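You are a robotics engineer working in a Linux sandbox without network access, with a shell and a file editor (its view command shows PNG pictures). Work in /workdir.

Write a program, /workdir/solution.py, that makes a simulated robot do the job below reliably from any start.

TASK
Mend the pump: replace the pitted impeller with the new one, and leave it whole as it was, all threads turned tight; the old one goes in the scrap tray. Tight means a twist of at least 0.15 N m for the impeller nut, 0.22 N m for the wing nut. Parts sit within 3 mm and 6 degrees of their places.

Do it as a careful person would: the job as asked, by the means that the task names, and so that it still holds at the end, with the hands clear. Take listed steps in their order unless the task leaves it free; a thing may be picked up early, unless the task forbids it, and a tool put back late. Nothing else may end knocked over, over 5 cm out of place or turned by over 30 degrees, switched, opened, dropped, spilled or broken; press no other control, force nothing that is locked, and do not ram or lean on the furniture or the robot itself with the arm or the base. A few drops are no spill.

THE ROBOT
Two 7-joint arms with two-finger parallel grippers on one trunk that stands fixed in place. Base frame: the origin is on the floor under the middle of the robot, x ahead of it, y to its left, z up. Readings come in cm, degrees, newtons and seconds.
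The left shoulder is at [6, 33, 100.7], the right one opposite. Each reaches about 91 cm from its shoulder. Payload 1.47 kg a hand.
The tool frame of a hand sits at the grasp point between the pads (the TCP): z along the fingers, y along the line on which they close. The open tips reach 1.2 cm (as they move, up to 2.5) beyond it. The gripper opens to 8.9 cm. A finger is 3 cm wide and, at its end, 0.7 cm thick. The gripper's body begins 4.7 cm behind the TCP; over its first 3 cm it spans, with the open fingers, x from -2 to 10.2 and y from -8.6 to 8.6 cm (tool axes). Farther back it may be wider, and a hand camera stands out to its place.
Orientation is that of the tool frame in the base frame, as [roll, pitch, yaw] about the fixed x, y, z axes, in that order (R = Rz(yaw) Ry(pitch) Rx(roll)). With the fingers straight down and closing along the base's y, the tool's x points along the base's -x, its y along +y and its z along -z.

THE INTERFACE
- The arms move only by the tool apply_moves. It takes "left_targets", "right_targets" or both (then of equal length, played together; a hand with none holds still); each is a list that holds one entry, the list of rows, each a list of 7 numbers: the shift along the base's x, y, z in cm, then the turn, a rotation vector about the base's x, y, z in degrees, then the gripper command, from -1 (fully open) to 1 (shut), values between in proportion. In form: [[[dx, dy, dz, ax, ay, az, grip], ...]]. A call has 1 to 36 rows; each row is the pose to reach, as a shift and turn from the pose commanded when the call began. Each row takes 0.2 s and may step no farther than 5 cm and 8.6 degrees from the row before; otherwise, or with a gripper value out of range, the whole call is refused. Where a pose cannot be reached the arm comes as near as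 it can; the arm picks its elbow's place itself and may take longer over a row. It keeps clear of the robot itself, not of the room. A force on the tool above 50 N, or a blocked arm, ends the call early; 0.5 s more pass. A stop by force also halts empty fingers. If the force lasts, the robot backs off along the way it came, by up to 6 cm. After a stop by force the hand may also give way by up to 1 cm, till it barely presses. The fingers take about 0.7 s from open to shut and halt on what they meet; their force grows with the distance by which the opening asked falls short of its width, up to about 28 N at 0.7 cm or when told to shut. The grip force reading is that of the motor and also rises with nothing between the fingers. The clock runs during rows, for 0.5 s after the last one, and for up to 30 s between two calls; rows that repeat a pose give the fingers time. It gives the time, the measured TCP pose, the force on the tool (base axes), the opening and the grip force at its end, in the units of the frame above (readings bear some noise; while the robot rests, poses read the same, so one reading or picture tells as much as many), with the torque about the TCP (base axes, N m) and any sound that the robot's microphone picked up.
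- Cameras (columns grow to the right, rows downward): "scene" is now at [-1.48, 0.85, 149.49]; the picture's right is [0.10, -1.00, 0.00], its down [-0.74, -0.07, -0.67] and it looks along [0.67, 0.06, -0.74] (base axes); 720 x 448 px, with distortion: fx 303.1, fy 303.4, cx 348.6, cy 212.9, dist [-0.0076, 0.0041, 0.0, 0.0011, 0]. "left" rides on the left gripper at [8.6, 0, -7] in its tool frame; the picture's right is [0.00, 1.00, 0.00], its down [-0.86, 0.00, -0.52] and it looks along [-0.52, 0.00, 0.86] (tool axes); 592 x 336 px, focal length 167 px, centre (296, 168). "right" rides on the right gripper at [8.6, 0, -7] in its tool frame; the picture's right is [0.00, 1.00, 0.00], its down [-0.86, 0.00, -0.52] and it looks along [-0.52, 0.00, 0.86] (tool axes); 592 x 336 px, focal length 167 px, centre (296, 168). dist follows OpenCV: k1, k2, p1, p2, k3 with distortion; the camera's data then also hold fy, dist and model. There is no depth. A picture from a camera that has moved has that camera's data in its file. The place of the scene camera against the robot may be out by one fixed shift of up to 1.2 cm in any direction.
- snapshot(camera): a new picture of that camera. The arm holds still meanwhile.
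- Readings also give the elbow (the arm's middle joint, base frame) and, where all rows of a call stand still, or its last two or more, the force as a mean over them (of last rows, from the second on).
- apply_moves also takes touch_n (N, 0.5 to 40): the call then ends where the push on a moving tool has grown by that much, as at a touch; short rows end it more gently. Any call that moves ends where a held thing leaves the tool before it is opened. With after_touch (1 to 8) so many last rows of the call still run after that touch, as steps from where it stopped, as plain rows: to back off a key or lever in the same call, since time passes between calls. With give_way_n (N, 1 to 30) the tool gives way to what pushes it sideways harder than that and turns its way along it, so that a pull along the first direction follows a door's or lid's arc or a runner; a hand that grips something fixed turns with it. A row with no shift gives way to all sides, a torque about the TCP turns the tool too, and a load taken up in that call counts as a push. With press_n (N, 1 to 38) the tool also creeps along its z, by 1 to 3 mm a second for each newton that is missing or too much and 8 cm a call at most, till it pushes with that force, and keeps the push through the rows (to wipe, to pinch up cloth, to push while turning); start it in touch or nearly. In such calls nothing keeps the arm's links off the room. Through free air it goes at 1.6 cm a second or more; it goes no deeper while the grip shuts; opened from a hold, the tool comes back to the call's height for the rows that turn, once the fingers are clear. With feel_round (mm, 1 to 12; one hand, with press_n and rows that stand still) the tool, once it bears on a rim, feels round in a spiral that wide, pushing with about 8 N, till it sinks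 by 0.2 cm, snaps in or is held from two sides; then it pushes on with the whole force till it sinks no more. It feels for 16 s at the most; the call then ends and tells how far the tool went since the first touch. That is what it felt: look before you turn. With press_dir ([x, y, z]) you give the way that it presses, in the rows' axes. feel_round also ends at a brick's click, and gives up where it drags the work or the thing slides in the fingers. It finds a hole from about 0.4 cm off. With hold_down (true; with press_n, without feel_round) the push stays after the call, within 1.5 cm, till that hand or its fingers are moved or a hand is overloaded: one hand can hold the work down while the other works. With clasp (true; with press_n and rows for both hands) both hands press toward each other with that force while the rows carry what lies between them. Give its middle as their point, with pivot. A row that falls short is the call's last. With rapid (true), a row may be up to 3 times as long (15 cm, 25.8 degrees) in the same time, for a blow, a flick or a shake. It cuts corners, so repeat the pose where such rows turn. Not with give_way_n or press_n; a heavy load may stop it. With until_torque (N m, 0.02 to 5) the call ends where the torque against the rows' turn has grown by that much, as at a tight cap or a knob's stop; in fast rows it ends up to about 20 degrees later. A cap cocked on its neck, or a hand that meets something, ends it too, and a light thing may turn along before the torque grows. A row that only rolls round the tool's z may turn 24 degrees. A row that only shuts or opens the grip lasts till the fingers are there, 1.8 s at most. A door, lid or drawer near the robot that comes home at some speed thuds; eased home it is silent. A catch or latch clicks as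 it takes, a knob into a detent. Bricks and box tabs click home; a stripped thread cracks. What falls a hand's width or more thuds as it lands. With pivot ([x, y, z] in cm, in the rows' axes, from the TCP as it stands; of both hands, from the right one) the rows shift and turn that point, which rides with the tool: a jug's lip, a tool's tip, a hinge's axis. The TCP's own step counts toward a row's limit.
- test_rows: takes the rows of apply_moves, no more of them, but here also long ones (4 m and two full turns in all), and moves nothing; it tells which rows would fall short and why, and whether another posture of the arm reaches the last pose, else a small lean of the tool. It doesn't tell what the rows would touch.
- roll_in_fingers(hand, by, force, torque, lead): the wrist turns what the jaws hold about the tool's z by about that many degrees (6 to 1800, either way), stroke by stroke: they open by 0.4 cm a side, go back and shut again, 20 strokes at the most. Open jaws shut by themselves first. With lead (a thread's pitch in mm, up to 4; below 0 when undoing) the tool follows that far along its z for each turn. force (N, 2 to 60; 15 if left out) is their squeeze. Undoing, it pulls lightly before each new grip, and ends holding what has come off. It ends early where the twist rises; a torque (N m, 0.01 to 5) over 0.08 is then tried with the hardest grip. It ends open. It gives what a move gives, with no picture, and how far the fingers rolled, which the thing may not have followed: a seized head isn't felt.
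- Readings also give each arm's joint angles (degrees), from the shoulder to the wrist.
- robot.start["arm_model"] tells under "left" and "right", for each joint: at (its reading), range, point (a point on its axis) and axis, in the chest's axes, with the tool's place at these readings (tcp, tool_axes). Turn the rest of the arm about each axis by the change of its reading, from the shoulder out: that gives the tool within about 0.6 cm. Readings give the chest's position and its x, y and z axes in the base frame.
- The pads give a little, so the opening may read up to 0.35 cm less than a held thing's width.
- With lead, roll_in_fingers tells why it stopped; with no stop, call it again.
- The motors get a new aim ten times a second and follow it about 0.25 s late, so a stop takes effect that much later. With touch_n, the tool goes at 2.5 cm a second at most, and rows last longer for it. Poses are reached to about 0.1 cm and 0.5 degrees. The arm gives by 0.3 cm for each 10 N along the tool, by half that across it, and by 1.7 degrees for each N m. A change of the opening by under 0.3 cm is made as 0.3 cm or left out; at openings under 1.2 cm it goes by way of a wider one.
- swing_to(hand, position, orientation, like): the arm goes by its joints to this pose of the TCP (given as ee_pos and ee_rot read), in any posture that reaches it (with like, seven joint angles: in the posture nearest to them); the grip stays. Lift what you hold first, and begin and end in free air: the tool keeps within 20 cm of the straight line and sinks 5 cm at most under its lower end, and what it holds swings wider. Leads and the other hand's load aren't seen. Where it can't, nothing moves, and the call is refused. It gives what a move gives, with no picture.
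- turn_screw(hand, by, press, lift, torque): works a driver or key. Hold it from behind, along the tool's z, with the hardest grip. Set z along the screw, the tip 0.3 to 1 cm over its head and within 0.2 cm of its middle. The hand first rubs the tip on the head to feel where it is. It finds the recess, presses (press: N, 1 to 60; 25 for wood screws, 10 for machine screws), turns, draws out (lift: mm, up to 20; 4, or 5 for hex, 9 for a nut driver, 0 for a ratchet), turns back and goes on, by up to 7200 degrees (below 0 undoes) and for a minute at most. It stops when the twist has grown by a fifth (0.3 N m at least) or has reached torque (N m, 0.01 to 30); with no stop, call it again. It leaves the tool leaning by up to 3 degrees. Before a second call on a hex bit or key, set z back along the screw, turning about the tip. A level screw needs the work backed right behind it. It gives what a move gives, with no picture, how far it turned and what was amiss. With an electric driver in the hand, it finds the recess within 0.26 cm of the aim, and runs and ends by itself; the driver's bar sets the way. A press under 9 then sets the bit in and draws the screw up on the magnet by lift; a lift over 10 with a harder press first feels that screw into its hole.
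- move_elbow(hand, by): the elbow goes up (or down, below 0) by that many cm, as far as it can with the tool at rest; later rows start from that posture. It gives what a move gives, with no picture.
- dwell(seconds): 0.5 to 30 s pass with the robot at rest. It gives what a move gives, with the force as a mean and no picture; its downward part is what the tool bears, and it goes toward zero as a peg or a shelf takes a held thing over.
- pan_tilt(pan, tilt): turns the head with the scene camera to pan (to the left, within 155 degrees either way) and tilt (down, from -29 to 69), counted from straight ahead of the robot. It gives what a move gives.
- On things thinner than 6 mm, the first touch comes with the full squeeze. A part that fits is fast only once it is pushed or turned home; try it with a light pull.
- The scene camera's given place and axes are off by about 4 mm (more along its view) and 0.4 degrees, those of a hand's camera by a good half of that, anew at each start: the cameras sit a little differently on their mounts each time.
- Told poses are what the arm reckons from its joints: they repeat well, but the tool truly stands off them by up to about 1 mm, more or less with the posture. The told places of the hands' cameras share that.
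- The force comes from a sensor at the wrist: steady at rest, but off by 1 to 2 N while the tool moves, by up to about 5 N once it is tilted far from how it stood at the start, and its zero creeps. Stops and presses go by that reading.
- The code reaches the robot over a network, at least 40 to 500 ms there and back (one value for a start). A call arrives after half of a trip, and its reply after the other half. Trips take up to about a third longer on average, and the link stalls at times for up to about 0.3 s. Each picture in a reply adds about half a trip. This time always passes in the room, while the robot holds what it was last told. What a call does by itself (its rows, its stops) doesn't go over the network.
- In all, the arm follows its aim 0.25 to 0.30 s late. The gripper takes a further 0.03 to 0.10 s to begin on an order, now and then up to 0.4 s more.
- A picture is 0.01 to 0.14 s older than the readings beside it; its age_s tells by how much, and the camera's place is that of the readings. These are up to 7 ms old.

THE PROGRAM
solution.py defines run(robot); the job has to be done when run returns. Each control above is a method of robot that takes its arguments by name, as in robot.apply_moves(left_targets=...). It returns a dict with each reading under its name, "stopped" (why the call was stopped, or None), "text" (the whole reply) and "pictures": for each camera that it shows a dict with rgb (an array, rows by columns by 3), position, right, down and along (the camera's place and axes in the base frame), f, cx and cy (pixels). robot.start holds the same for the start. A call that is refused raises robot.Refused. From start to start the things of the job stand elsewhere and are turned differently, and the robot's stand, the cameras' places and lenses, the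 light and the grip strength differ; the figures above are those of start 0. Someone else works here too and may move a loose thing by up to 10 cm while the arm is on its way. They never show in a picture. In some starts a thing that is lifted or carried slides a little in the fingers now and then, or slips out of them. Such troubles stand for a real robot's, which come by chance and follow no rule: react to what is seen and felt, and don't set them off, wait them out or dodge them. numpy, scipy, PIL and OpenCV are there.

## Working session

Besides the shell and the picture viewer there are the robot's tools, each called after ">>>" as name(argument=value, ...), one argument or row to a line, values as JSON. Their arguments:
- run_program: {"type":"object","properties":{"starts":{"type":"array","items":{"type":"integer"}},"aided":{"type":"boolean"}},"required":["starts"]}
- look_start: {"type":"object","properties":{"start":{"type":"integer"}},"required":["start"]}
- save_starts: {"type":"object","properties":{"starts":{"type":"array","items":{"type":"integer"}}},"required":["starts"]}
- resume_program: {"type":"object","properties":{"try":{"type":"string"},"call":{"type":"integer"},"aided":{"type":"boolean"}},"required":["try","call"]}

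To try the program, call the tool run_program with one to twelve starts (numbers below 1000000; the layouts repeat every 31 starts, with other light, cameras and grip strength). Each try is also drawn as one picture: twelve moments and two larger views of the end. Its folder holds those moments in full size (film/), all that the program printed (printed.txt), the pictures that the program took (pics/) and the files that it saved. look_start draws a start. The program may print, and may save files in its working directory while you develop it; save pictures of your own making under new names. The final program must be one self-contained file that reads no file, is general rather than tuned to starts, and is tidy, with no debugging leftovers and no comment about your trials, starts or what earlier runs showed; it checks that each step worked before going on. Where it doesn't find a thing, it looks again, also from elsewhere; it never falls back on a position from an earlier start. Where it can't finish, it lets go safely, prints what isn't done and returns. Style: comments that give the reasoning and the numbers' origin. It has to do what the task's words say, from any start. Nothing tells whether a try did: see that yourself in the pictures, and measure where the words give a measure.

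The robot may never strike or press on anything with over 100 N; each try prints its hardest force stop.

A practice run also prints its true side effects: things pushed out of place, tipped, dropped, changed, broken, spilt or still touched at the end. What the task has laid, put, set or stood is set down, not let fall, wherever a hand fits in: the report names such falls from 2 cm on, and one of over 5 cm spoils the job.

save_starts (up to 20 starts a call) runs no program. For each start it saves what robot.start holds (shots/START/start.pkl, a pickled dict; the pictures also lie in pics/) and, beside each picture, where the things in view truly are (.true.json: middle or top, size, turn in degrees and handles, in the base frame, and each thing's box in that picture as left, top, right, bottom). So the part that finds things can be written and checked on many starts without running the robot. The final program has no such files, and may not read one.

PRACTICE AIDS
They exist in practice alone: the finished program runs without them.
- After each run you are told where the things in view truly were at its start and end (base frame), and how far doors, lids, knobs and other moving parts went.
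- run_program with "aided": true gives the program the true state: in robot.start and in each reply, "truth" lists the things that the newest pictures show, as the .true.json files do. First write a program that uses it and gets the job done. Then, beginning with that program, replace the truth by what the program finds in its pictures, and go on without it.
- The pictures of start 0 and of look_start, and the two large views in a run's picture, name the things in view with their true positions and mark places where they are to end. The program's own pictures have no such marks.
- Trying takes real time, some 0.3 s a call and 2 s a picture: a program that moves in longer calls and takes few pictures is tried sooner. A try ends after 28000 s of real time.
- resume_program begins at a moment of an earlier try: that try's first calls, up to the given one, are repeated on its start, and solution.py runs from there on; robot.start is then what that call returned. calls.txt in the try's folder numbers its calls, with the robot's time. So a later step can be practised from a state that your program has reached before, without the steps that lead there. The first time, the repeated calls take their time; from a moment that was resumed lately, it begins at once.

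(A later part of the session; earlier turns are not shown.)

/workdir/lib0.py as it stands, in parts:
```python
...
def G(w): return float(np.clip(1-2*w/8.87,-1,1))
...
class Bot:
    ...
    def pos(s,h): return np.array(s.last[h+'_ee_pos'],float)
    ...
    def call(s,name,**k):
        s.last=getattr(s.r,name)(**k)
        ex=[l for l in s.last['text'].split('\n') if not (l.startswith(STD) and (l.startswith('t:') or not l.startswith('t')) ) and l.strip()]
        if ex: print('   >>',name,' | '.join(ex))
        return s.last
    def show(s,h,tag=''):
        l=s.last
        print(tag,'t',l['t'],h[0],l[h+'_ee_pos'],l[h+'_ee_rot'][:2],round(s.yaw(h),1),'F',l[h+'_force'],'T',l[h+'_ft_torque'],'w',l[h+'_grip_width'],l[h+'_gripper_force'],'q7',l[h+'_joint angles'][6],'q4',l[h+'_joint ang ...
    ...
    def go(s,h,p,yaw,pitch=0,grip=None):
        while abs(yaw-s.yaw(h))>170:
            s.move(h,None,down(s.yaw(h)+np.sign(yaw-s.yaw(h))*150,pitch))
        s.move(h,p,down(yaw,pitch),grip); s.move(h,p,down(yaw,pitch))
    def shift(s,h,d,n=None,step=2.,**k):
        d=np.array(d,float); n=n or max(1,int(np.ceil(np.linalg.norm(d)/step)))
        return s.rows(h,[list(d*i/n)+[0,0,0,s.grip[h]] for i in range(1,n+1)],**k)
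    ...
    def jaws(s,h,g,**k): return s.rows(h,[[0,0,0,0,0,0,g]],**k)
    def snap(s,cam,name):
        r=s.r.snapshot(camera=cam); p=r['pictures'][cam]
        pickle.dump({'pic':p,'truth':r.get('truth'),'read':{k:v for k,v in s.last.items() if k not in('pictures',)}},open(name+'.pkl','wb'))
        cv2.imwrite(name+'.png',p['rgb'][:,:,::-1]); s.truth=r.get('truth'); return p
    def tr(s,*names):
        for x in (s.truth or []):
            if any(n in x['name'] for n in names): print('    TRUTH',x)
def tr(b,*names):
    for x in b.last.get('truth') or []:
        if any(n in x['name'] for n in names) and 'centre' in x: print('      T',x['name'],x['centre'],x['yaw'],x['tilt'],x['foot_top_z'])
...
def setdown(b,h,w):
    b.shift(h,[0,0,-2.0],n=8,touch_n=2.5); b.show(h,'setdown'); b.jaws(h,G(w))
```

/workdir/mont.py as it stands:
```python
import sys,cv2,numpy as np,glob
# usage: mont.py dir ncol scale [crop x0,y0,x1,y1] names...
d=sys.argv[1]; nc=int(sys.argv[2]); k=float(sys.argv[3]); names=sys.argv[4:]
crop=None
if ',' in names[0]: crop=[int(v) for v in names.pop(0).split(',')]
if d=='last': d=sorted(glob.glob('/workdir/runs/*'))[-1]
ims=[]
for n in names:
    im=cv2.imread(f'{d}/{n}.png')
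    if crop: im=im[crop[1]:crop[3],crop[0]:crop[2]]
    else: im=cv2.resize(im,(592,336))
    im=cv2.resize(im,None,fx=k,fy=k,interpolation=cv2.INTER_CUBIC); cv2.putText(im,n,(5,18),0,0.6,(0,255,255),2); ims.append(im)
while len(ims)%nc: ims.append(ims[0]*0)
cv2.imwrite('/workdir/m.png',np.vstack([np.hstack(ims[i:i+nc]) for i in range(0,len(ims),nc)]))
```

>>> run_program(
  starts=[0,4],
  aided=true,
)

```text
start 0: the program ran to its end; ended at 283 s after 120 calls; force stops 0; side effects: pump nut is still touched; picture: runs/007_start0/film.png
truly, at the start (base frame, cm): new impeller middle [58.0, -19.8, 75.3], turned -58.0 degrees; pump cover middle [68.0, 5.0, 83.2], turned -90.0 degrees; wing nut middle [68.0, 11.8, 83.4], turned -90.0 degrees; wing nut middle [68.0, -1.8, 83.4], turned -90.0 degrees; scrap tray top [64.1, 23.8, 74.4], turned -69.0 degrees; scrap tray middle [64.1, 23.8, 75.5], turned -69.0 degrees
truly, at the end (base frame, cm): new impeller middle [58.0, -19.8, 75.3], turned -58.0 degrees; pump cover middle [54.5, 5.0, 75.8], turned -90.0 degrees; impeller nut middle [68.0, 5.0, 83.2], turned -65.0 degrees; wing nut middle [54.2, 16.9, 75.1], turned 161.0 degrees; wing nut middle [54.0, -7.0, 75.1], turned 160.0 degrees; pitted impeller middle [68.0, 5.0, 81.1], turned -90.0 degrees; scrap tray top [64.1, 23.8, 74.4], turned -69.0 degrees; scrap tray middle [64.1, 23.8, 75.5], turned -69.0 degrees; leaflet middle [90.8, 16.4, 87.3], turned -96.0 degrees
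.0, 76.3]
      T wing nut [68.1, -1.5, 84.7] 70.0 0 [83.5, 85.9]
   >> apply_moves stopped in row 7 (right hand): the force on the tool changed by as much as was asked; the commanded pose now lies on the row's line, as far along as the tool got
setdown t 208.2 r [54.02, -7.07, 76.67] [179.8, -0.2] -0.3 F [0.5, 0.3, 0.1] T [-0.08, 0.06, 0.0] w 1.6 28.3 q7 -168.4 q4 109.5
      T wing nut [54.2, 16.9, 75.1] 161.0 0 [74.0, 76.3]
      T wing nut [54.0, -7.0, 75.1] 160.0 0 [74.0, 76.3]
cover t 237.0 l [67.96, 5.01, 85.41] [179.9, 0.1] -0.2 F [0.2, -0.4, 0.5] T [0.04, -0.13, -0.05] w 4.22 27.8 q7 -159.0 q4 62.4
cover up t 238.9 l [67.94, 5.02, 86.25] [179.8, 0.0] -0.2 F [-0.4, -0.1, -3.1] T [0.02, -0.05, 0.0] w 4.22 27.1 q7 -158.8 q4 61.5
cover up t 241.0 l [68.02, 5.0, 89.32] [179.8, 0.1] -0.2 F [-0.2, 0.2, -3.5] T [-0.03, -0.02, 0.0] w 4.22 27.6 q7 -158.5 q4 58.0
      T pump cover [68.1, 5.0, 87.1] -90.0 0 [85.3, 88.9]
   >> apply_moves stopped in row 6 (left hand): the force on the tool changed by as much as was asked; the commanded pose now lies on the row's line, as far along as the tool got
setdown t 250.0 l [54.5, 5.06, 78.0] [179.8, 0.1] -0.2 F [-0.3, -0.3, -2.5] T [0.0, -0.05, -0.01] w 4.22 27.9 q7 -153.3 q4 106.8
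      T pump cover [54.5, 5.0, 75.8] -90.0 0 [74.0, 77.6]
nut t 274.9 l [68.0, 5.04, 85.19] [180.0, 0.1] 180.2 F [0.3, -0.8, 0.1] T [0.04, -0.01, 0.0] w 2.21 27.7 q7 11.7 q4 61.0
      T new impeller [58.0, -19.8, 75.3] -58.0 0 [74.0, 76.6]
      T impeller nut [68.0, 5.0, 83.2] -90.0 0 [82.4, 84.0]
      T pitted impeller [68.0, 5.0, 81.1] -90.0 0 [79.8, 82.4]
 t 276.8 l [68.0, 5.05, 85.19] [180.0, 0.1] 185.1 F [-0.2, -0.4, 0.0] T [-0.01, 0.01, -0.04] w 2.21 28.1 q7 16.4 q4 61.0
      T impeller nut [68.0, 5.0, 83.2] -85.0 0 [82.4, 84.0]
 t 278.1 l [68.0, 5.05, 85.19] [-180.0, 0.1] 190.0 F [-0.1, -0.2, 0.5] T [0.06, -0.02, -0.03] w 2.21 27.6 q7 21.1 q4 61.0
      T impeller nut [68.0, 5.0, 83.2] -80.0 0 [82.4, 84.0]
 t 279.5 l [68.0, 5.05, 85.19] [-180.0, 0.1] 194.9 F [0.0, -0.1, 0.0] T [0.02, -0.01, 0.0] w 2.21 28.1 q7 25.8 q4 61.0
      T impeller nut [68.0, 5.0, 83.2] -75.0 0 [82.4, 84.0]
 t 280.8 l [68.0, 5.06, 85.2] [180.0, 0.1] 200.0 F [0.1, -0.2, 0.2] T [0.01, 0.04, 0.0] w 2.21 27.5 q7 30.7 q4 60.9
      T impeller nut [68.0, 5.0, 83.2] -70.0 0 [82.4, 84.0]
 t 282.1 l [68.0, 5.06, 85.2] [180.0, 0.2] 205.0 F [0.1, 0.0, 0.0] T [0.05, -0.03, -0.02] w 2.21 27.9 q7 34.7 q4 60.6
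      T impeller nut [68.0, 5.0, 83.2] -65.0 0 [82.4, 84.0]

start 4: the program ran to its end; ended at 280 s after 120 calls; force stops 0; side effects: pump nut is still touched; picture: runs/007_start4/film.png
truly, at the start (base frame, cm): new impeller middle [58.2, -27.9, 75.3], turned -1.0 degrees; pump cover middle [68.0, 0.0, 83.2], turned -90.0 degrees; impeller nut middle [68.0, 0.0, 83.2], turned -90.0 degrees; wing nut middle [68.0, 6.8, 83.4], turned -90.0 degrees; wing nut middle [68.0, -6.8, 83.4], turned -90.0 degrees; scrap tray top [67.8, 21.9, 74.4], turned -73.0 degrees; scrap tray middle [67.8, 21.9, 75.5], turned -73.0 degrees
truly, at the end (base frame, cm): new impeller middle [58.2, -27.9, 75.3], turned -1.0 degrees; pump cover middle [54.4, 0.0, 75.8], turned -90.0 degrees; impeller nut middle [68.0, 0.0, 83.2], turned -65.0 degrees; wing nut middle [53.9, 12.0, 75.1], turned 159.0 degrees; wing nut middle [54.1, -12.1, 75.1], turned 160.0 degrees; pitted impeller middle [68.0, 0.0, 81.1], turned -90.0 degrees; scrap tray top [67.8, 21.9, 74.4], turned -73.0 degrees; scrap tray middle [67.8, 21.9, 75.5], turned -73.0 degrees; leaflet middle [99.5, -9.0, 87.3], turned -88.0 degrees
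ing nut [68.1, -6.8, 84.7] 69.0 0 [83.5, 85.8]
   >> apply_moves stopped in row 6 (right hand): the force on the tool changed by as much as was asked; the commanded pose now lies on the row's line, as far along as the tool got
setdown t 205.6 r [54.05, -12.06, 76.77] [-179.9, -0.3] 0.0 F [-0.1, 0.1, 0.0] T [-0.02, -0.02, 0.0] w 1.59 27.6 q7 -168.8 q4 115.1
      T wing nut [53.9, 12.0, 75.1] 159.0 0 [74.0, 76.3]
      T wing nut [54.1, -12.1, 75.1] 160.0 0 [74.0, 76.3]
cover t 233.6 l [68.02, 0.01, 85.47] [-179.6, 0.2] -0.1 F [-0.3, 0.7, 0.8] T [-0.15, 0.12, -0.02] w 4.22 27.8 q7 -159.3 q4 48.8
cover up t 235.6 l [68.02, 0.04, 86.4] [-179.6, 0.2] -0.1 F [0.2, 0.1, -2.4] T [-0.01, 0.02, 0.01] w 4.22 27.6 q7 -159.0 q4 47.6
cover up t 237.8 l [68.0, -0.03, 89.46] [-179.6, 0.2] -0.1 F [0.1, -0.1, -2.2] T [0.01, 0.01, 0.01] w 4.22 28.3 q7 -158.1 q4 42.7
      T pump cover [68.0, 0.0, 87.2] -90.0 0 [85.4, 89.0]
   >> apply_moves stopped in row 5 (left hand): the force on the tool changed by as much as was asked; the commanded pose now lies on the row's line, as far along as the tool got
setdown t 246.4 l [54.45, -0.0, 78.1] [179.9, -0.2] -0.2 F [0.1, 0.3, -1.9] T [-0.07, 0.03, -0.01] w 4.22 27.1 q7 -158.8 q4 98.5
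      T pump cover [54.4, 0.0, 75.8] -90.0 0 [74.0, 77.6]
nut t 272.7 l [68.06, -0.04, 85.23] [-179.6, -0.2] 179.8 F [1.1, -2.0, 0.4] T [-0.06, 0.04, -0.01] w 2.18 27.5 q7 15.0 q4 45.8
      T new impeller [58.2, -27.9, 75.3] -1.0 0 [74.0, 76.6]
      T impeller nut [68.0, 0.0, 83.2] -90.0 0 [82.4, 84.0]
      T pitted impeller [68.0, 0.0, 81.1] -90.0 0 [79.8, 82.4]
 t 274.5 l [68.08, -0.02, 85.23] [-179.8, 0.2] 185.0 F [1.2, -3.4, 0.4] T [0.05, 0.06, -0.04] w 2.18 28.2 q7 20.2 q4 44.9
      T impeller nut [68.0, 0.0, 83.2] -85.0 0 [82.4, 84.0]
 t 275.8 l [68.07, -0.02, 85.24] [-179.8, 0.1] 189.8 F [1.0, -3.5, 0.3] T [0.03, 0.05, 0.0] w 2.18 27.7 q7 24.9 q4 44.9
      T impeller nut [68.0, 0.0, 83.2] -80.0 0 [82.4, 84.0]
 t 277.2 l [68.07, -0.01, 85.24] [-179.7, 0.1] 194.9 F [1.3, -3.5, 0.1] T [0.05, 0.04, -0.01] w 2.18 27.7 q7 29.9 q4 44.9
      T impeller nut [68.0, 0.0, 83.2] -75.0 0 [82.4, 84.0]
 t 278.5 l [68.07, -0.01, 85.24] [-179.7, 0.0] 199.9 F [1.2, -3.0, 0.2] T [0.0, 0.04, -0.01] w 2.18 27.6 q7 34.8 q4 44.9
      T impeller nut [68.0, 0.0, 83.2] -70.0 0 [82.4, 84.0]
 t 279.8 l [68.07, -0.0, 85.24] [-179.7, 0.0] 204.9 F [1.4, -2.9, 0.5] T [0.03, 0.04, 0.0] w 2.18 28.7 q7 39.7 q4 44.9
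      T impeller nut [68.0, 0.0, 83.2] -65.0 0 [82.4, 84.0]
```

```bash
cd /workdir; for d in $(ls -d runs/* | tail -2); do echo $d; cat $d/printed.txt; ls -l --time-style=full-iso $d/left_w0.png $d/s0.png; done
```

```text
runs/007_start0
 t 13.5 l [68.04, 11.69, 85.08] [-179.7, -0.2] 89.8 F [0.0, 0.1, 0.0] T [-0.02, -0.01, 0.0] w 4.62 0.0 q7 -78.4 q4 73.9
strokes 0 t 23.6 l [68.07, 11.77, 85.2] [-179.5, 0.2] 89.9 F [0.0, -0.1, -0.1] T [0.01, 0.0, 0.01] w 4.62 0.1 q7 -78.1 q4 73.9
strokes 1 t 33.8 l [68.0, 11.73, 85.29] [-179.6, 0.0] 89.8 F [-0.1, 0.2, 0.1] T [-0.03, -0.03, 0.01] w 4.56 0.0 q7 -77.6 q4 74.0
strokes 2 t 44.1 l [68.05, 11.72, 85.41] [-179.8, 0.2] 89.7 F [-0.1, 0.3, 0.0] T [-0.03, -0.03, 0.0] w 4.59 0.1 q7 -78.3 q4 73.4
strokes 3 t 54.6 l [68.08, 11.71, 85.53] [-179.7, 0.2] 89.9 F [-0.4, 0.2, 0.0] T [-0.03, -0.06, 0.0] w 4.59 0.1 q7 -78.3 q4 73.4
strokes 4 t 64.7 l [68.03, 11.73, 85.69] [-179.6, 0.1] 90.0 F [-0.3, 0.2, -0.1] T [-0.03, -0.05, 0.0] w 4.59 0.1 q7 -78.0 q4 73.5
strokes 5 t 74.3 l [68.03, 11.72, 85.78] [-179.7, 0.0] 89.7 F [0.0, -0.3, -0.3] T [0.05, 0.01, 0.0] w 4.59 0.1 q7 -78.5 q4 73.4
s t 78.4 l [68.0, 12.02, 85.79] [-179.5, -0.3] 270.2 F [-1.5, 4.4, 0.7] T [0.09, 0.04, 0.0] w 1.6 28.0 q7 90.1 q4 70.5
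pull t 79.7 l [68.02, 11.73, 86.17] [-179.6, -0.1] 269.7 F [0.3, 0.1, -0.3] T [-0.01, 0.03, 0.0] w 1.6 27.8 q7 89.9 q4 70.2
      T wing nut [68.0, 11.4, 84.6] 70.0 0 [83.4, 85.7]
      T wing nut [68.0, -1.8, 83.4] -90.0 0 [82.3, 84.6]
   >> apply_moves stopped in row 6 (left hand): the force on the tool changed by as much as was asked; the commanded pose now lies on the row's line, as far along as the tool got
setdown t 98.0 l [53.95, 16.93, 76.72] [179.8, -0.1] 0.3 F [0.1, 0.0, 0.3] T [0.0, -0.01, 0.01] w 1.6 27.9 q7 -164.7 q4 120.2
      T wing nut [54.2, 16.9, 75.1] 161.0 0 [74.0, 76.3]
      T wing nut [68.0, -1.8, 83.4] -90.0 0 [82.3, 84.6]
 t 130.2 r [68.05, -1.79, 84.98] [179.8, 0.0] -270.4 F [0.3, 0.3, 0.1] T [-0.05, 0.05, 0.0] w 4.62 0.0 q7 97.3 q4 50.2
strokes 0 t 140.4 r [67.95, -1.7, 85.06] [179.9, 0.0] -270.5 F [0.3, 0.1, 0.3] T [-0.02, 0.05, 0.0] w 4.59 0.1 q7 96.8 q4 50.3
strokes 1 t 150.4 r [68.0, -1.74, 85.19] [179.9, 0.1] -270.3 F [0.7, 0.6, 0.3] T [-0.12, 0.1, -0.01] w 4.59 0.0 q7 96.6 q4 50.4
strokes 2 t 160.6 r [67.99, -1.7, 85.34] [179.8, -0.1] -270.3 F [0.7, 0.8, -0.3] T [-0.11, 0.11, 0.0] w 4.59 0.0 q7 97.1 q4 49.7
strokes 3 t 170.6 r [67.98, -1.79, 85.42] [179.9, 0.0] -270.6 F [0.0, 0.6, -0.3] T [-0.08, 0.0, 0.0] w 4.59 0.1 q7 96.9 q4 50.1
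strokes 4 t 180.7 r [68.02, -1.79, 85.59] [180.0, 0.3] -270.4 F [0.7, 0.4, 0.0] T [-0.06, 0.09, -0.01] w 4.59 0.0 q7 96.6 q4 50.4
strokes 5 t 190.8 r [68.02, -1.84, 85.7] [179.9, -0.1] -270.6 F [0.2, -0.2, -0.2] T [0.02, 0.03, -0.01] w 4.59 0.1 q7 97.1 q4 49.7
s t 195.1 r [67.97, -1.97, 85.7] [-180.0, 0.1] -89.9 F [-2.3, -2.3, 1.0] T [-0.15, 0.1, 0.0] w 1.6 27.5 q7 -81.3 q4 51.5
pull t 196.2 r [68.04, -1.73, 86.2] [179.8, 0.0] -90.1 F [0.0, 0.3, 0.1] T [-0.06, 0.01, -0.02] w 1.6 28.1 q7 -80.6 q4 50.5
      T wing nut [54.2, 16.9, 75.1] 161.0 0 [74.0, 76.3]
      T wing nut [68.1, -1.5, 84.7] 70.0 0 [83.5, 85.9]
   >> apply_moves stopped in row 7 (right hand): the force on the tool changed by as much as was asked; the commanded pose now lies on the row's line, as far along as the tool got
setdown t 208.2 r [54.02, -7.07, 76.67] [179.8, -0.2] -0.3 F [0.5, 0.3, 0.1] T [-0.08, 0.06, 0.0] w 1.6 28.3 q7 -168.4 q4 109.5
      T wing nut [54.2, 16.9, 75.1] 161.0 0 [74.0, 76.3]
      T wing nut [54.0, -7.0, 75.1] 160.0 0 [74.0, 76.3]
cover t 237.0 l [67.96, 5.01, 85.41] [179.9, 0.1] -0.2 F [0.2, -0.4, 0.5] T [0.04, -0.13, -0.05] w 4.22 27.8 q7 -159.0 q4 62.4
cover up t 238.9 l [67.94, 5.02, 86.25] [179.8, 0.0] -0.2 F [-0.4, -0.1, -3.1] T [0.02, -0.05, 0.0] w 4.22 27.1 q7 -158.8 q4 61.5
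cover up t 241.0 l [68.02, 5.0, 89.32] [179.8, 0.1] -0.2 F [-0.2, 0.2, -3.5] T [-0.03, -0.02, 0.0] w 4.22 27.6 q7 -158.5 q4 58.0
      T pump cover [68.1, 5.0, 87.1] -90.0 0 [85.3, 88.9]
   >> apply_moves stopped in row 6 (left hand): the force on the tool changed by as much as was asked; the commanded pose now lies on the row's line, as far along as the tool got
setdown t 250.0 l [54.5, 5.06, 78.0] [179.8, 0.1] -0.2 F [-0.3, -0.3, -2.5] T [0.0, -0.05, -0.01] w 4.22 27.9 q7 -153.3 q4 106.8
      T pump cover [54.5, 5.0, 75.8] -90.0 0 [74.0, 77.6]
nut t 274.9 l [68.0, 5.04, 85.19] [180.0, 0.1] 180.2 F [0.3, -0.8, 0.1] T [0.04, -0.01, 0.0] w 2.21 27.7 q7 11.7 q4 61.0
      T new impeller [58.0, -19.8, 75.3] -58.0 0 [74.0, 76.6]
      T impeller nut [68.0, 5.0, 83.2] -90.0 0 [82.4, 84.0]
      T pitted impeller [68.0, 5.0, 81.1] -90.0 0 [79.8, 82.4]
 t 276.8 l [68.0, 5.05, 85.19] [180.0, 0.1] 185.1 F [-0.2, -0.4, 0.0] T [-0.01, 0.01, -0.04] w 2.21 28.1 q7 16.4 q4 61.0
      T impeller nut [68.0, 5.0, 83.2] -85.0 0 [82.4, 84.0]
 t 278.1 l [68.0, 5.05, 85.19] [-180.0, 0.1] 190.0 F [-0.1, -0.2, 0.5] T [0.06, -0.02, -0.03] w 2.21 27.6 q7 21.1 q4 61.0
      T impeller nut [68.0, 5.0, 83.2] -80.0 0 [82.4, 84.0]
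 t 279.5 l [68.0, 5.05, 85.19] [-180.0, 0.1] 194.9 F [0.0, -0.1, 0.0] T [0.02, -0.01, 0.0] w 2.21 28.1 q7 25.8 q4 61.0
      T impeller nut [68.0, 5.0, 83.2] -75.0 0 [82.4, 84.0]
 t 280.8 l [68.0, 5.06, 85.2] [180.0, 0.1] 200.0 F [0.1, -0.2, 0.2] T [0.01, 0.04, 0.0] w 2.21 27.5 q7 30.7 q4 60.9
      T impeller nut [68.0, 5.0, 83.2] -70.0 0 [82.4, 84.0]
 t 282.1 l [68.0, 5.06, 85.2] [180.0, 0.2] 205.0 F [0.1, 0.0, 0.0] T [0.05, -0.03, -0.02] w 2.21 27.9 q7 34.7 q4 60.6
      T impeller nut [68.0, 5.0, 83.2] -65.0 0 [82.4, 84.0]
-rw-r--r-- 1 agent agent 311910 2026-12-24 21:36:50.245336501 +0000 runs/007_start0/left_w0.png
-rw-r--r-- 1 agent agent 498574 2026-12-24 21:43:18.125350678 +0000 runs/007_start0/s0.png
runs/007_start4
 t 11.6 l [68.08, 6.8, 84.9] [179.7, 0.4] 90.1 F [0.4, -0.2, 0.3] T [0.05, 0.05, 0.01] w 4.66 0.0 q7 -84.2 q4 62.8
strokes 0 t 21.5 l [68.04, 6.8, 85.04] [179.9, 0.3] 89.7 F [-0.1, 0.3, 0.0] T [-0.03, -0.02, 0.0] w 4.59 0.1 q7 -85.3 q4 63.2
strokes 1 t 31.6 l [68.08, 6.84, 85.25] [179.9, 0.3] 89.8 F [0.3, 0.1, 0.0] T [0.0, 0.03, 0.01] w 4.62 0.0 q7 -85.4 q4 62.9
strokes 2 t 41.7 l [68.08, 6.8, 85.36] [179.9, 0.3] 89.7 F [0.2, 0.3, 0.1] T [-0.04, 0.03, 0.01] w 4.59 0.2 q7 -85.4 q4 62.8
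strokes 3 t 52.0 l [68.04, 6.79, 85.38] [179.7, 0.4] 89.7 F [-0.2, 0.2, 0.1] T [-0.03, -0.03, 0.0] w 4.59 0.1 q7 -84.9 q4 62.6
strokes 4 t 61.8 l [68.06, 6.81, 85.57] [179.8, 0.3] 89.9 F [-0.1, 0.0, -0.1] T [0.01, -0.02, 0.0] w 4.59 0.0 q7 -85.4 q4 62.5
strokes 5 t 71.8 l [68.09, 6.78, 85.7] [179.9, 0.3] 89.8 F [-0.2, -0.2, 0.3] T [0.03, -0.02, 0.01] w 4.62 0.1 q7 -85.7 q4 62.3
s t 75.8 l [68.01, 6.76, 85.74] [179.8, 0.3] 270.0 F [-0.2, -2.1, 0.2] T [-0.06, 0.04, 0.01] w 1.63 27.8 q7 88.7 q4 62.4
pull t 77.1 l [68.0, 6.88, 86.17] [179.8, 0.3] 270.0 F [0.0, 0.0, -0.1] T [0.0, 0.01, 0.0] w 1.63 28.4 q7 88.7 q4 62.2
      T wing nut [68.0, 7.0, 84.7] 69.0 0 [83.6, 85.9]
      T wing nut [68.0, -6.8, 83.4] -90.0 0 [82.3, 84.6]
   >> apply_moves stopped in row 6 (left hand): the force on the tool changed by as much as was asked; the commanded pose now lies on the row's line, as far along as the tool got
setdown t 95.1 l [54.01, 12.0, 76.62] [-179.7, 0.0] -0.0 F [0.1, 0.1, 0.1] T [-0.01, -0.01, 0.0] w 1.63 27.5 q7 -169.1 q4 115.6
      T wing nut [53.9, 12.0, 75.1] 159.0 0 [74.0, 76.3]
      T wing nut [68.0, -6.8, 83.4] -90.0 0 [82.3, 84.6]
 t 128.9 r [68.04, -6.75, 85.09] [-180.0, -0.1] -269.9 F [-0.2, 0.1, -0.1] T [-0.03, -0.04, 0.0] w 4.62 0.1 q7 88.2 q4 61.6
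strokes 0 t 139.1 r [68.02, -6.71, 85.2] [-179.8, 0.0] -270.3 F [-0.3, 0.0, 0.2] T [0.0, -0.06, 0.0] w 4.55 0.1 q7 88.4 q4 61.9
strokes 1 t 148.7 r [67.99, -6.77, 85.32] [180.0, -0.1] -270.4 F [-0.3, -0.2, 0.0] T [0.03, -0.06, 0.0] w 4.59 0.1 q7 88.5 q4 61.7
strokes 2 t 158.9 r [68.0, -6.75, 85.46] [-179.9, 0.0] -270.4 F [-0.2, 0.3, -0.3] T [-0.04, -0.05, 0.0] w 4.59 0.1 q7 88.5 q4 61.7
strokes 3 t 168.6 r [68.01, -6.73, 85.61] [-179.9, -0.1] -270.4 F [-0.1, 0.0, -0.2] T [0.01, -0.02, 0.0] w 4.59 0.1 q7 88.6 q4 61.4
strokes 4 t 178.8 r [68.03, -6.86, 85.61] [-179.9, 0.0] -270.4 F [-0.2, -0.4, -0.1] T [0.06, -0.04, -0.01] w 4.59 0.1 q7 88.3 q4 61.8
strokes 5 t 188.7 r [68.0, -6.74, 85.83] [-180.0, -0.1] -270.3 F [0.0, 0.3, -0.1] T [-0.05, -0.02, -0.01] w 4.59 0.0 q7 88.5 q4 61.2
s t 192.7 r [67.97, -6.82, 85.8] [-179.9, -0.1] -90.1 F [-0.4, -0.3, 0.0] T [0.01, 0.04, -0.01] w 1.59 27.8 q7 -88.2 q4 62.6
pull t 193.8 r [68.07, -6.77, 86.27] [-179.9, 0.1] -90.3 F [0.1, 0.2, -0.4] T [-0.02, 0.0, -0.01] w 1.59 27.9 q7 -87.6 q4 61.7
      T wing nut [53.9, 12.0, 75.1] 159.0 0 [74.0, 76.3]
      T wing nut [68.1, -6.8, 84.7] 69.0 0 [83.5, 85.8]
   >> apply_moves stopped in row 6 (right hand): the force on the tool changed by as much as was asked; the commanded pose now lies on the row's line, as far along as the tool got
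setdown t 205.6 r [54.05, -12.06, 76.77] [-179.9, -0.3] 0.0 F [-0.1, 0.1, 0.0] T [-0.02, -0.02, 0.0] w 1.59 27.6 q7 -168.8 q4 115.1
      T wing nut [53.9, 12.0, 75.1] 159.0 0 [74.0, 76.3]
      T wing nut [54.1, -12.1, 75.1] 160.0 0 [74.0, 76.3]
cover t 233.6 l [68.02, 0.01, 85.47] [-179.6, 0.2] -0.1 F [-0.3, 0.7, 0.8] T [-0.15, 0.12, -0.02] w 4.22 27.8 q7 -159.3 q4 48.8
cover up t 235.6 l [68.02, 0.04, 86.4] [-179.6, 0.2] -0.1 F [0.2, 0.1, -2.4] T [-0.01, 0.02, 0.01] w 4.22 27.6 q7 -159.0 q4 47.6
cover up t 237.8 l [68.0, -0.03, 89.46] [-179.6, 0.2] -0.1 F [0.1, -0.1, -2.2] T [0.01, 0.01, 0.01] w 4.22 28.3 q7 -158.1 q4 42.7
      T pump cover [68.0, 0.0, 87.2] -90.0 0 [85.4, 89.0]
   >> apply_moves stopped in row 5 (left hand): the force on the tool changed by as much as was asked; the commanded pose now lies on the row's line, as far along as the tool got
setdown t 246.4 l [54.45, -0.0, 78.1] [179.9, -0.2] -0.2 F [0.1, 0.3, -1.9] T [-0.07, 0.03, -0.01] w 4.22 27.1 q7 -158.8 q4 98.5
      T pump cover [54.4, 0.0, 75.8] -90.0 0 [74.0, 77.6]
nut t 272.7 l [68.06, -0.04, 85.23] [-179.6, -0.2] 179.8 F [1.1, -2.0, 0.4] T [-0.06, 0.04, -0.01] w 2.18 27.5 q7 15.0 q4 45.8
      T new impeller [58.2, -27.9, 75.3] -1.0 0 [74.0, 76.6]
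      T impeller nut [68.0, 0.0, 83.2] -90.0 0 [82.4, 84.0]
      T pitted impeller [68.0, 0.0, 81.1] -90.0 0 [79.8, 82.4]
 t 274.5 l [68.08, -0.02, 85.23] [-179.8, 0.2] 185.0 F [1.2, -3.4, 0.4] T [0.05, 0.06, -0.04] w 2.18 28.2 q7 20.2 q4 44.9
      T impeller nut [68.0, 0.0, 83.2] -85.0 0 [82.4, 84.0]
 t 275.8 l [68.07, -0.02, 85.24] [-179.8, 0.1] 189.8 F [1.0, -3.5, 0.3] T [0.03, 0.05, 0.0] w 2.18 27.7 q7 24.9 q4 44.9
      T impeller nut [68.0, 0.0, 83.2] -80.0 0 [82.4, 84.0]
 t 277.2 l [68.07, -0.01, 85.24] [-179.7, 0.1] 194.9 F [1.3, -3.5, 0.1] T [0.05, 0.04, -0.01] w 2.18 27.7 q7 29.9 q4 44.9
      T impeller nut [68.0, 0.0, 83.2] -75.0 0 [82.4, 84.0]
 t 278.5 l [68.07, -0.01, 85.24] [-179.7, 0.0] 199.9 F [1.2, -3.0, 0.2] T [0.0, 0.04, -0.01] w 2.18 27.6 q7 34.8 q4 44.9
      T impeller nut [68.0, 0.0, 83.2] -70.0 0 [82.4, 84.0]
 t 279.8 l [68.07, -0.0, 85.24] [-179.7, 0.0] 204.9 F [1.4, -2.9, 0.5] T [0.03, 0.04, 0.0] w 2.18 28.7 q7 39.7 q4 44.9
      T impeller nut [68.0, 0.0, 83.2] -65.0 0 [82.4, 84.0]
-rw-r--r-- 1 agent agent 286487 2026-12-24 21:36:49.449336472 +0000 runs/007_start4/left_w0.png
-rw-r--r-- 1 agent agent 383721 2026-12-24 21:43:34.121351262 +0000 runs/007_start4/s0.png
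```

```bash
cd /workdir; python3 mont.py runs/007_start0 4 2.2 196,90,396,280 left_w0 left_w1 left_w2 left_w3 left_w4 left_w5 c0 c1 c2 c3 c4 c5 c6 n0 n1 n2; cp m.png m2.png;  python3 mont.py runs/007_start4 3 3.3 206,90,386,260 n0 n1 n2 n3 left_w4 right_w5
```

```text
(no output)
```

View /workdir/m2.png

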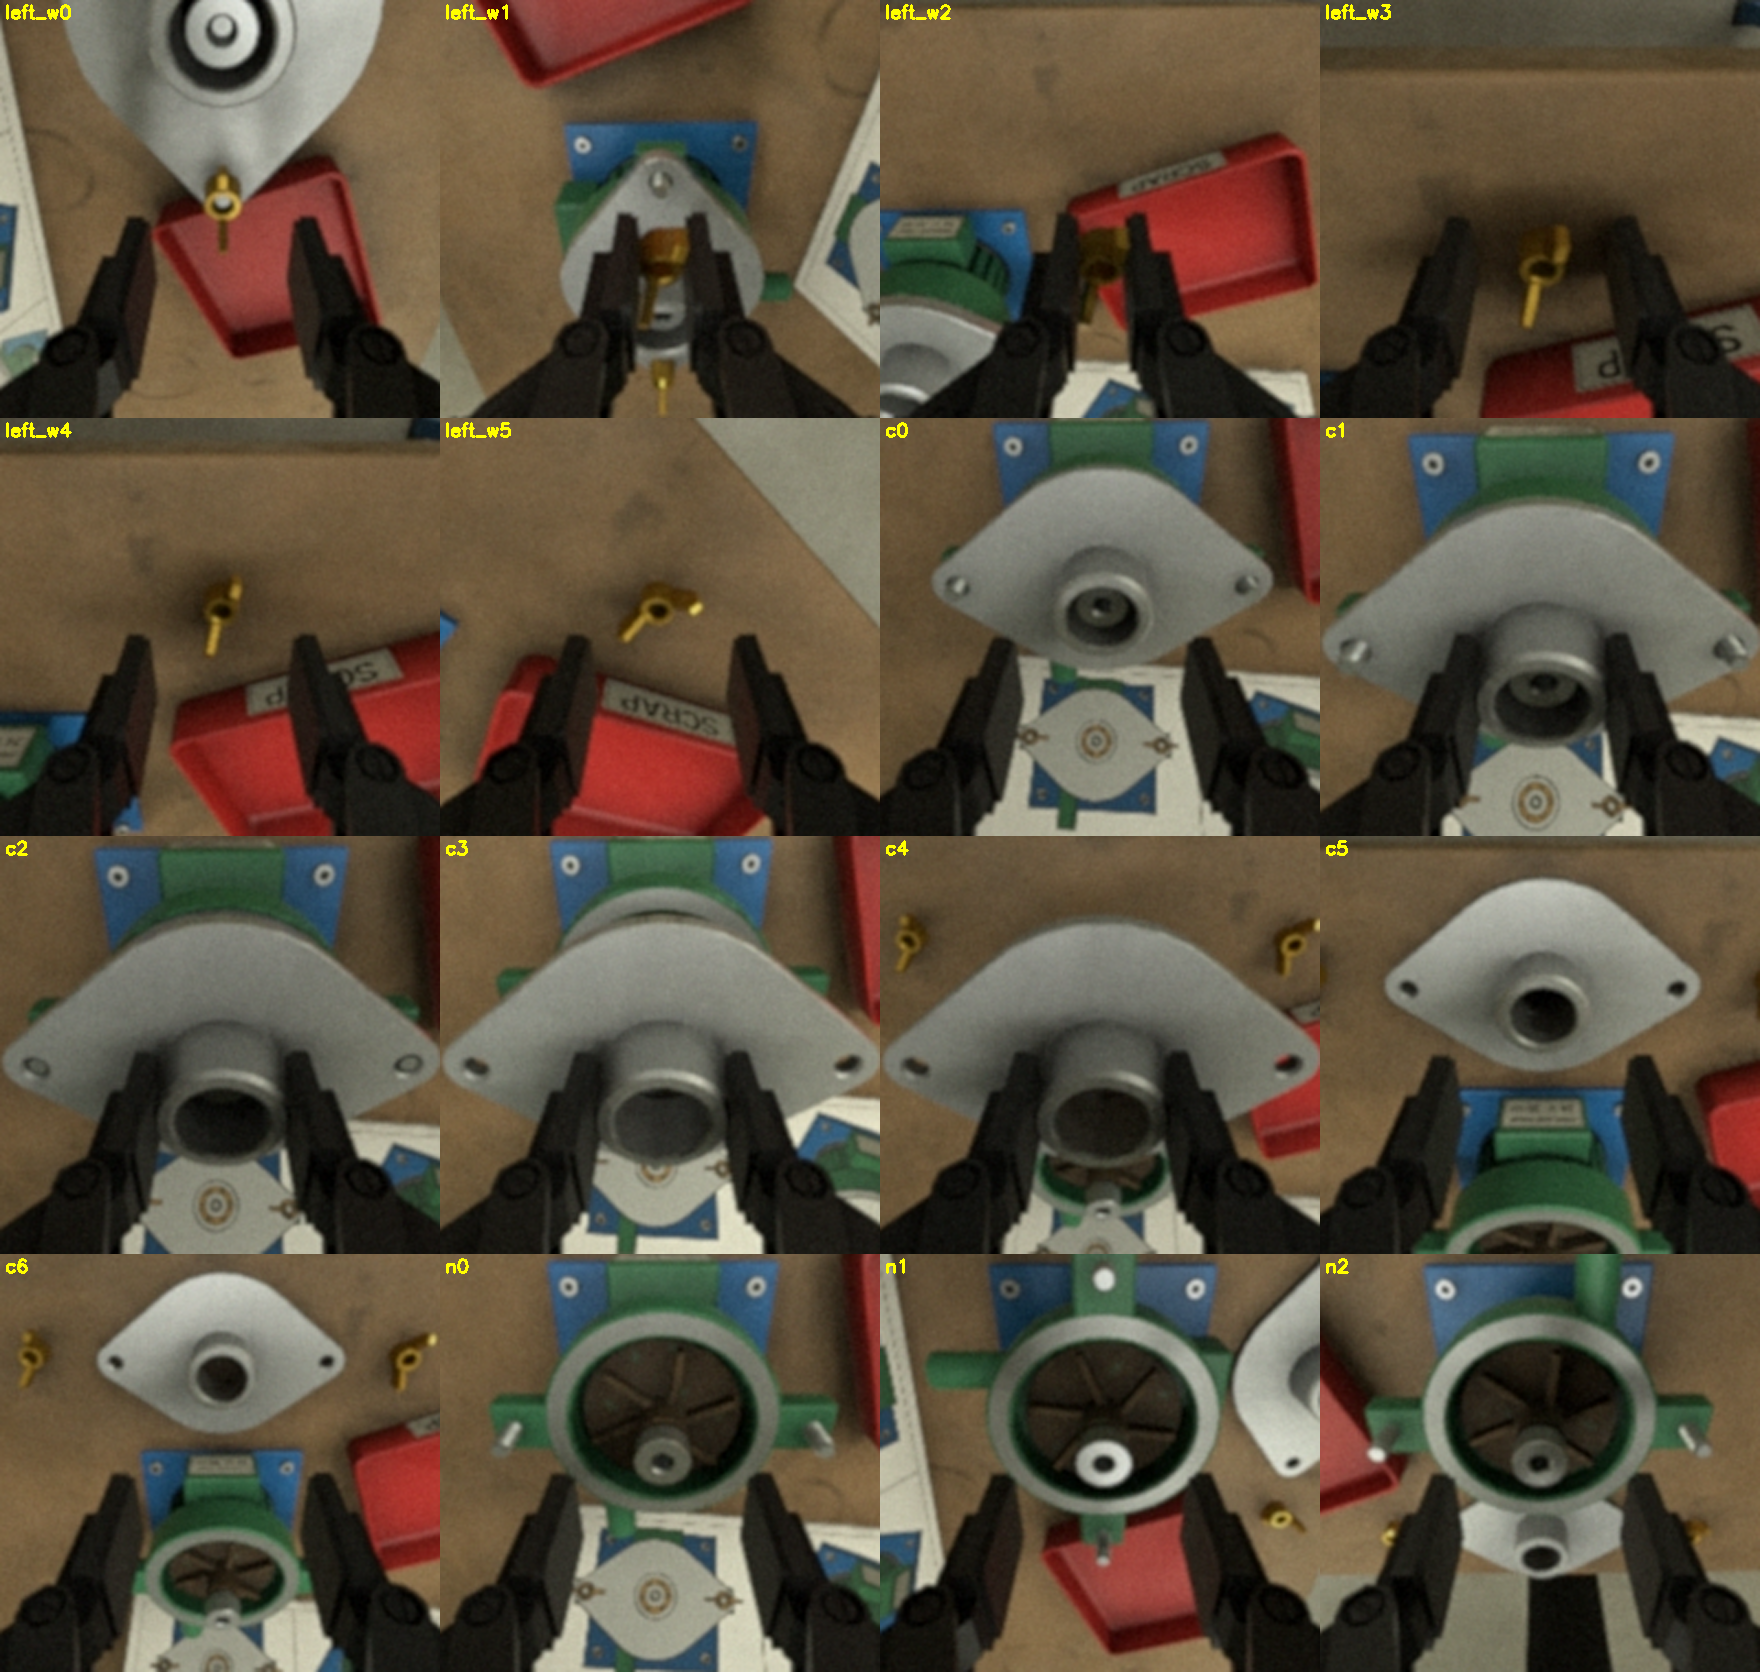

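View /workdir/m.png

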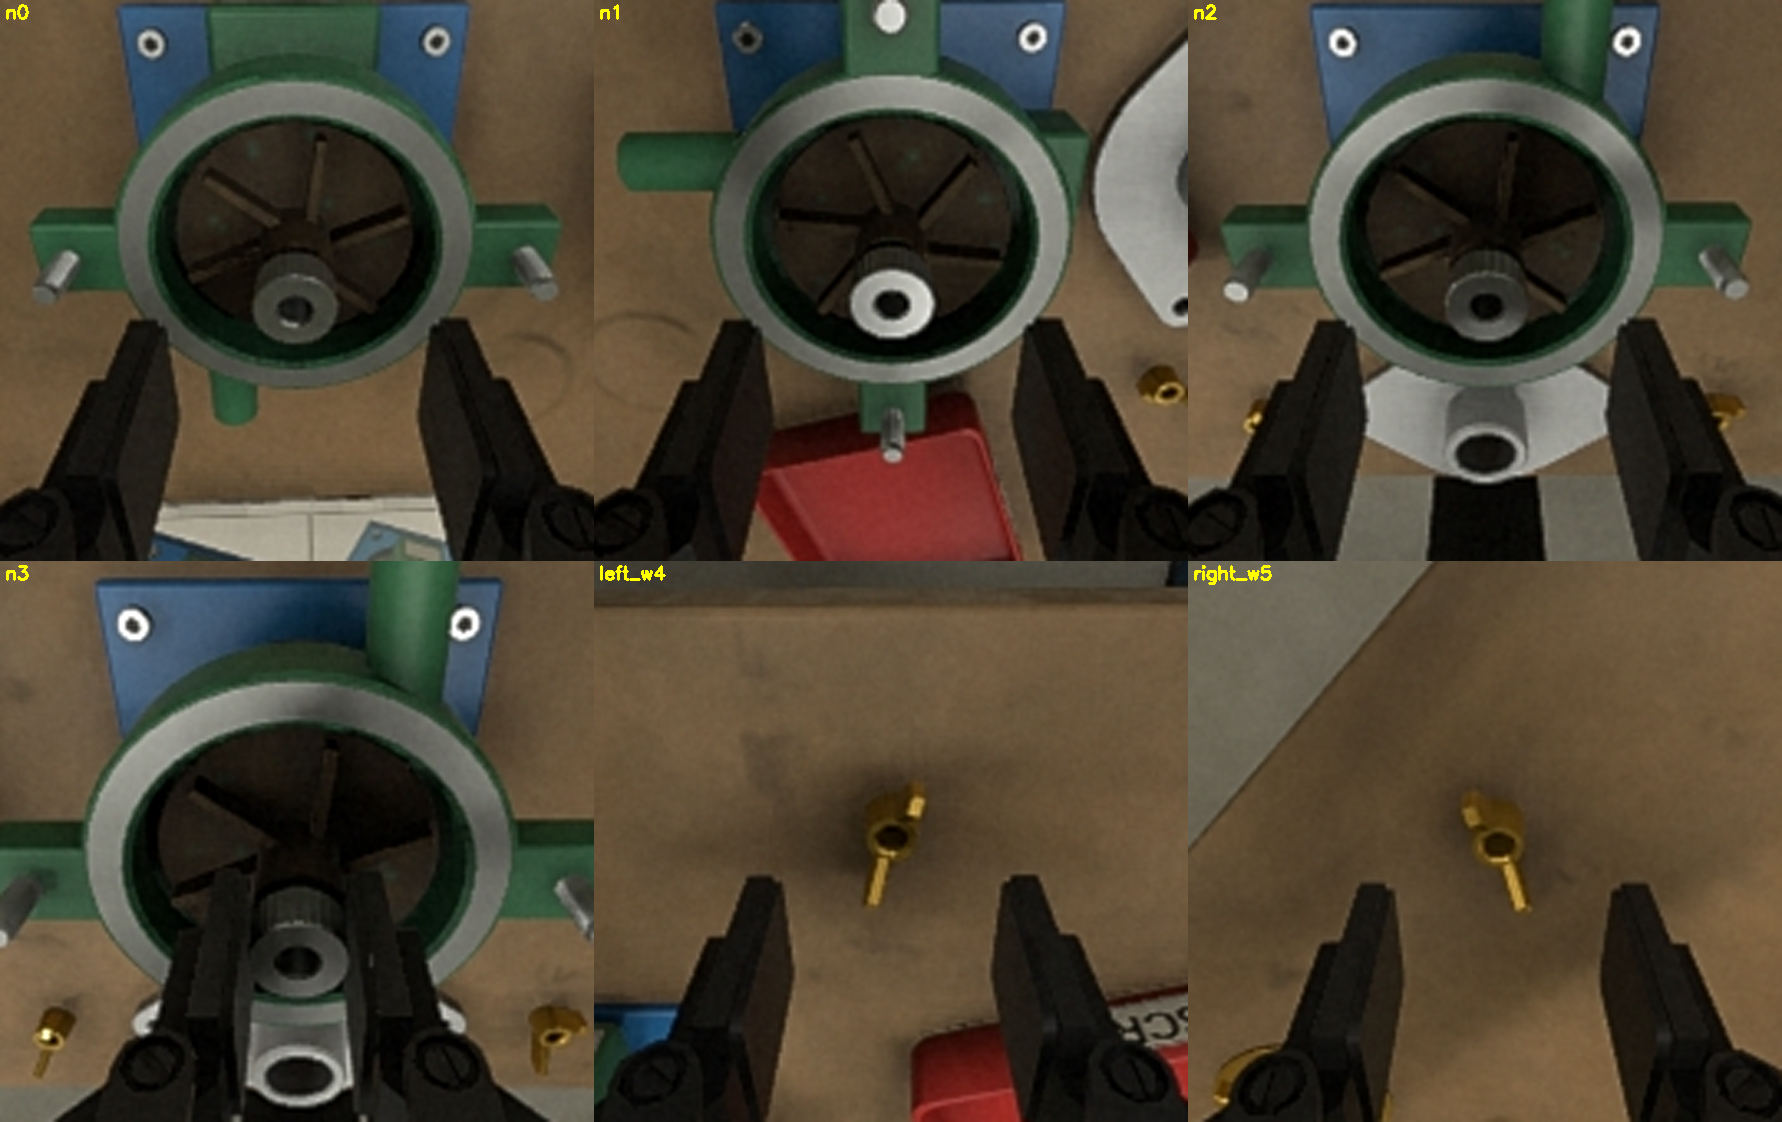

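```bash
cd /workdir; cat >> lib0.py <<'E'
def find(b,name,near=None):
    c=[x for x in b.last['truth'] if x['name']==name and 'centre' in x]
    if near is not None: c.sort(key=lambda x:np.linalg.norm(np.array(x['centre'][:2])-near))
    return c[0]
E
cat lib0.py > solution.py; cat >> solution.py <<'E'
def run(robot):
    b=Bot(robot); h='left'; b.grip[h]=1
    px,py=68,5
    for i in range(4):
        b.call('roll_in_fingers',hand=h,by=-1800,force=15,lead=-1.25); b.show(h,'roll'); tr(b,'impeller nut')
        if b.last['left_grip_width']<2.4: break
    b.grip[h]=1
    b.snap(h,'n4'); b.shift(h,[0,0,2.5]); b.snap(h,'n5'); tr(b,'impeller nut')
    b.go(h,[52,24,89],0); b.go(h,[52,24,77.8],0); setdown(b,h,3.6); b.snap(h,'n6'); tr(b,'impeller nut')
    b.go(h,[52,24,81],0); b.snap(h,'n7'); b.go(h,[52,24,90],0);  b.snap(h,'n8')
    b.go(h,[px,py,89],0,grip=G(3.2)); b.snap(h,'o0')
    b.go(h,[px,py,85],0); b.shift(h,[0,0,-3],n=12,touch_n=2.5); b.show(h,'vanes'); b.shift(h,[0,0,0.15]); b.jaws(h,1); b.show(h,'hub'); b.snap(h,'o1')
    for i in range(5):
        b.shift(h,[0,0,1],n=2); b.show(h,'up'); tr(b,'pitted')
    b.snap(h,'o2')
    b.go(h,[64.1,23.8,89],0);  b.snap(h,'o3'); b.go(h,[64.1,23.8,79.6],0); setdown(b,h,3.6); tr(b,'pitted'); b.go(h,[64.1,23.8,84],0); b.snap(h,'o4'); b.go(h,[64.1,23.8,90],0)
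    for i,y in enumerate((0,90,180)):
        b.go(h,[px,py,86.5],y,grip=-1); b.snap(h,f'e{i}')
    b.go(h,[px+8,py,86.5],0,-12); b.snap(h,'e3')
    b.go(h,[55,20,95],0)
    h='right'
    b.go(h,[58,-19.8,90],0,grip=G(4)); b.go(h,[58,-19.8,82],0); b.snap(h,'i0'); b.go(h,[58,-19.8,79.2],0)
    b.shift(h,[0,0,-3],n=12,touch_n=2.5); b.show(h,'vanes'); b.shift(h,[0,0,0.15]); b.jaws(h,1); b.show(h,'hub'); b.snap(h,'i1')
    b.shift(h,[0,0,1.5]); b.show(h); b.shift(h,[-3,4.3,0]); setdown(b,h,4); tr(b,'new'); b.shift(h,[0,0,14]); b.go(h,[42,-33,103],0)
    h='left'
    t=find(b,'new impeller'); x,y,_=t['centre']
    yaw=(t['yaw']+90+15)%60-15
    b.go(h,[x,y,90],yaw,grip=G(4)); b.go(h,[x,y,82],yaw); b.snap(h,'i2'); b.go(h,[x,y,79.2],yaw)
    b.shift(h,[0,0,-3],n=12,touch_n=2.5); b.show(h,'vanes'); b.shift(h,[0,0,0.15]); b.jaws(h,1); b.show(h,'hub'); b.snap(h,'i3')
    zg=b.pos(h)[2]-74
    b.go(h,[x,y,89.5],yaw); b.go(h,[px,py,89.5],0); b.snap(h,'i4'); tr(b,'new')
    b.go(h,[px,py,84.2+zg],0); b.snap(h,'i5'); tr(b,'new')
E
```

```text
(no output)
```

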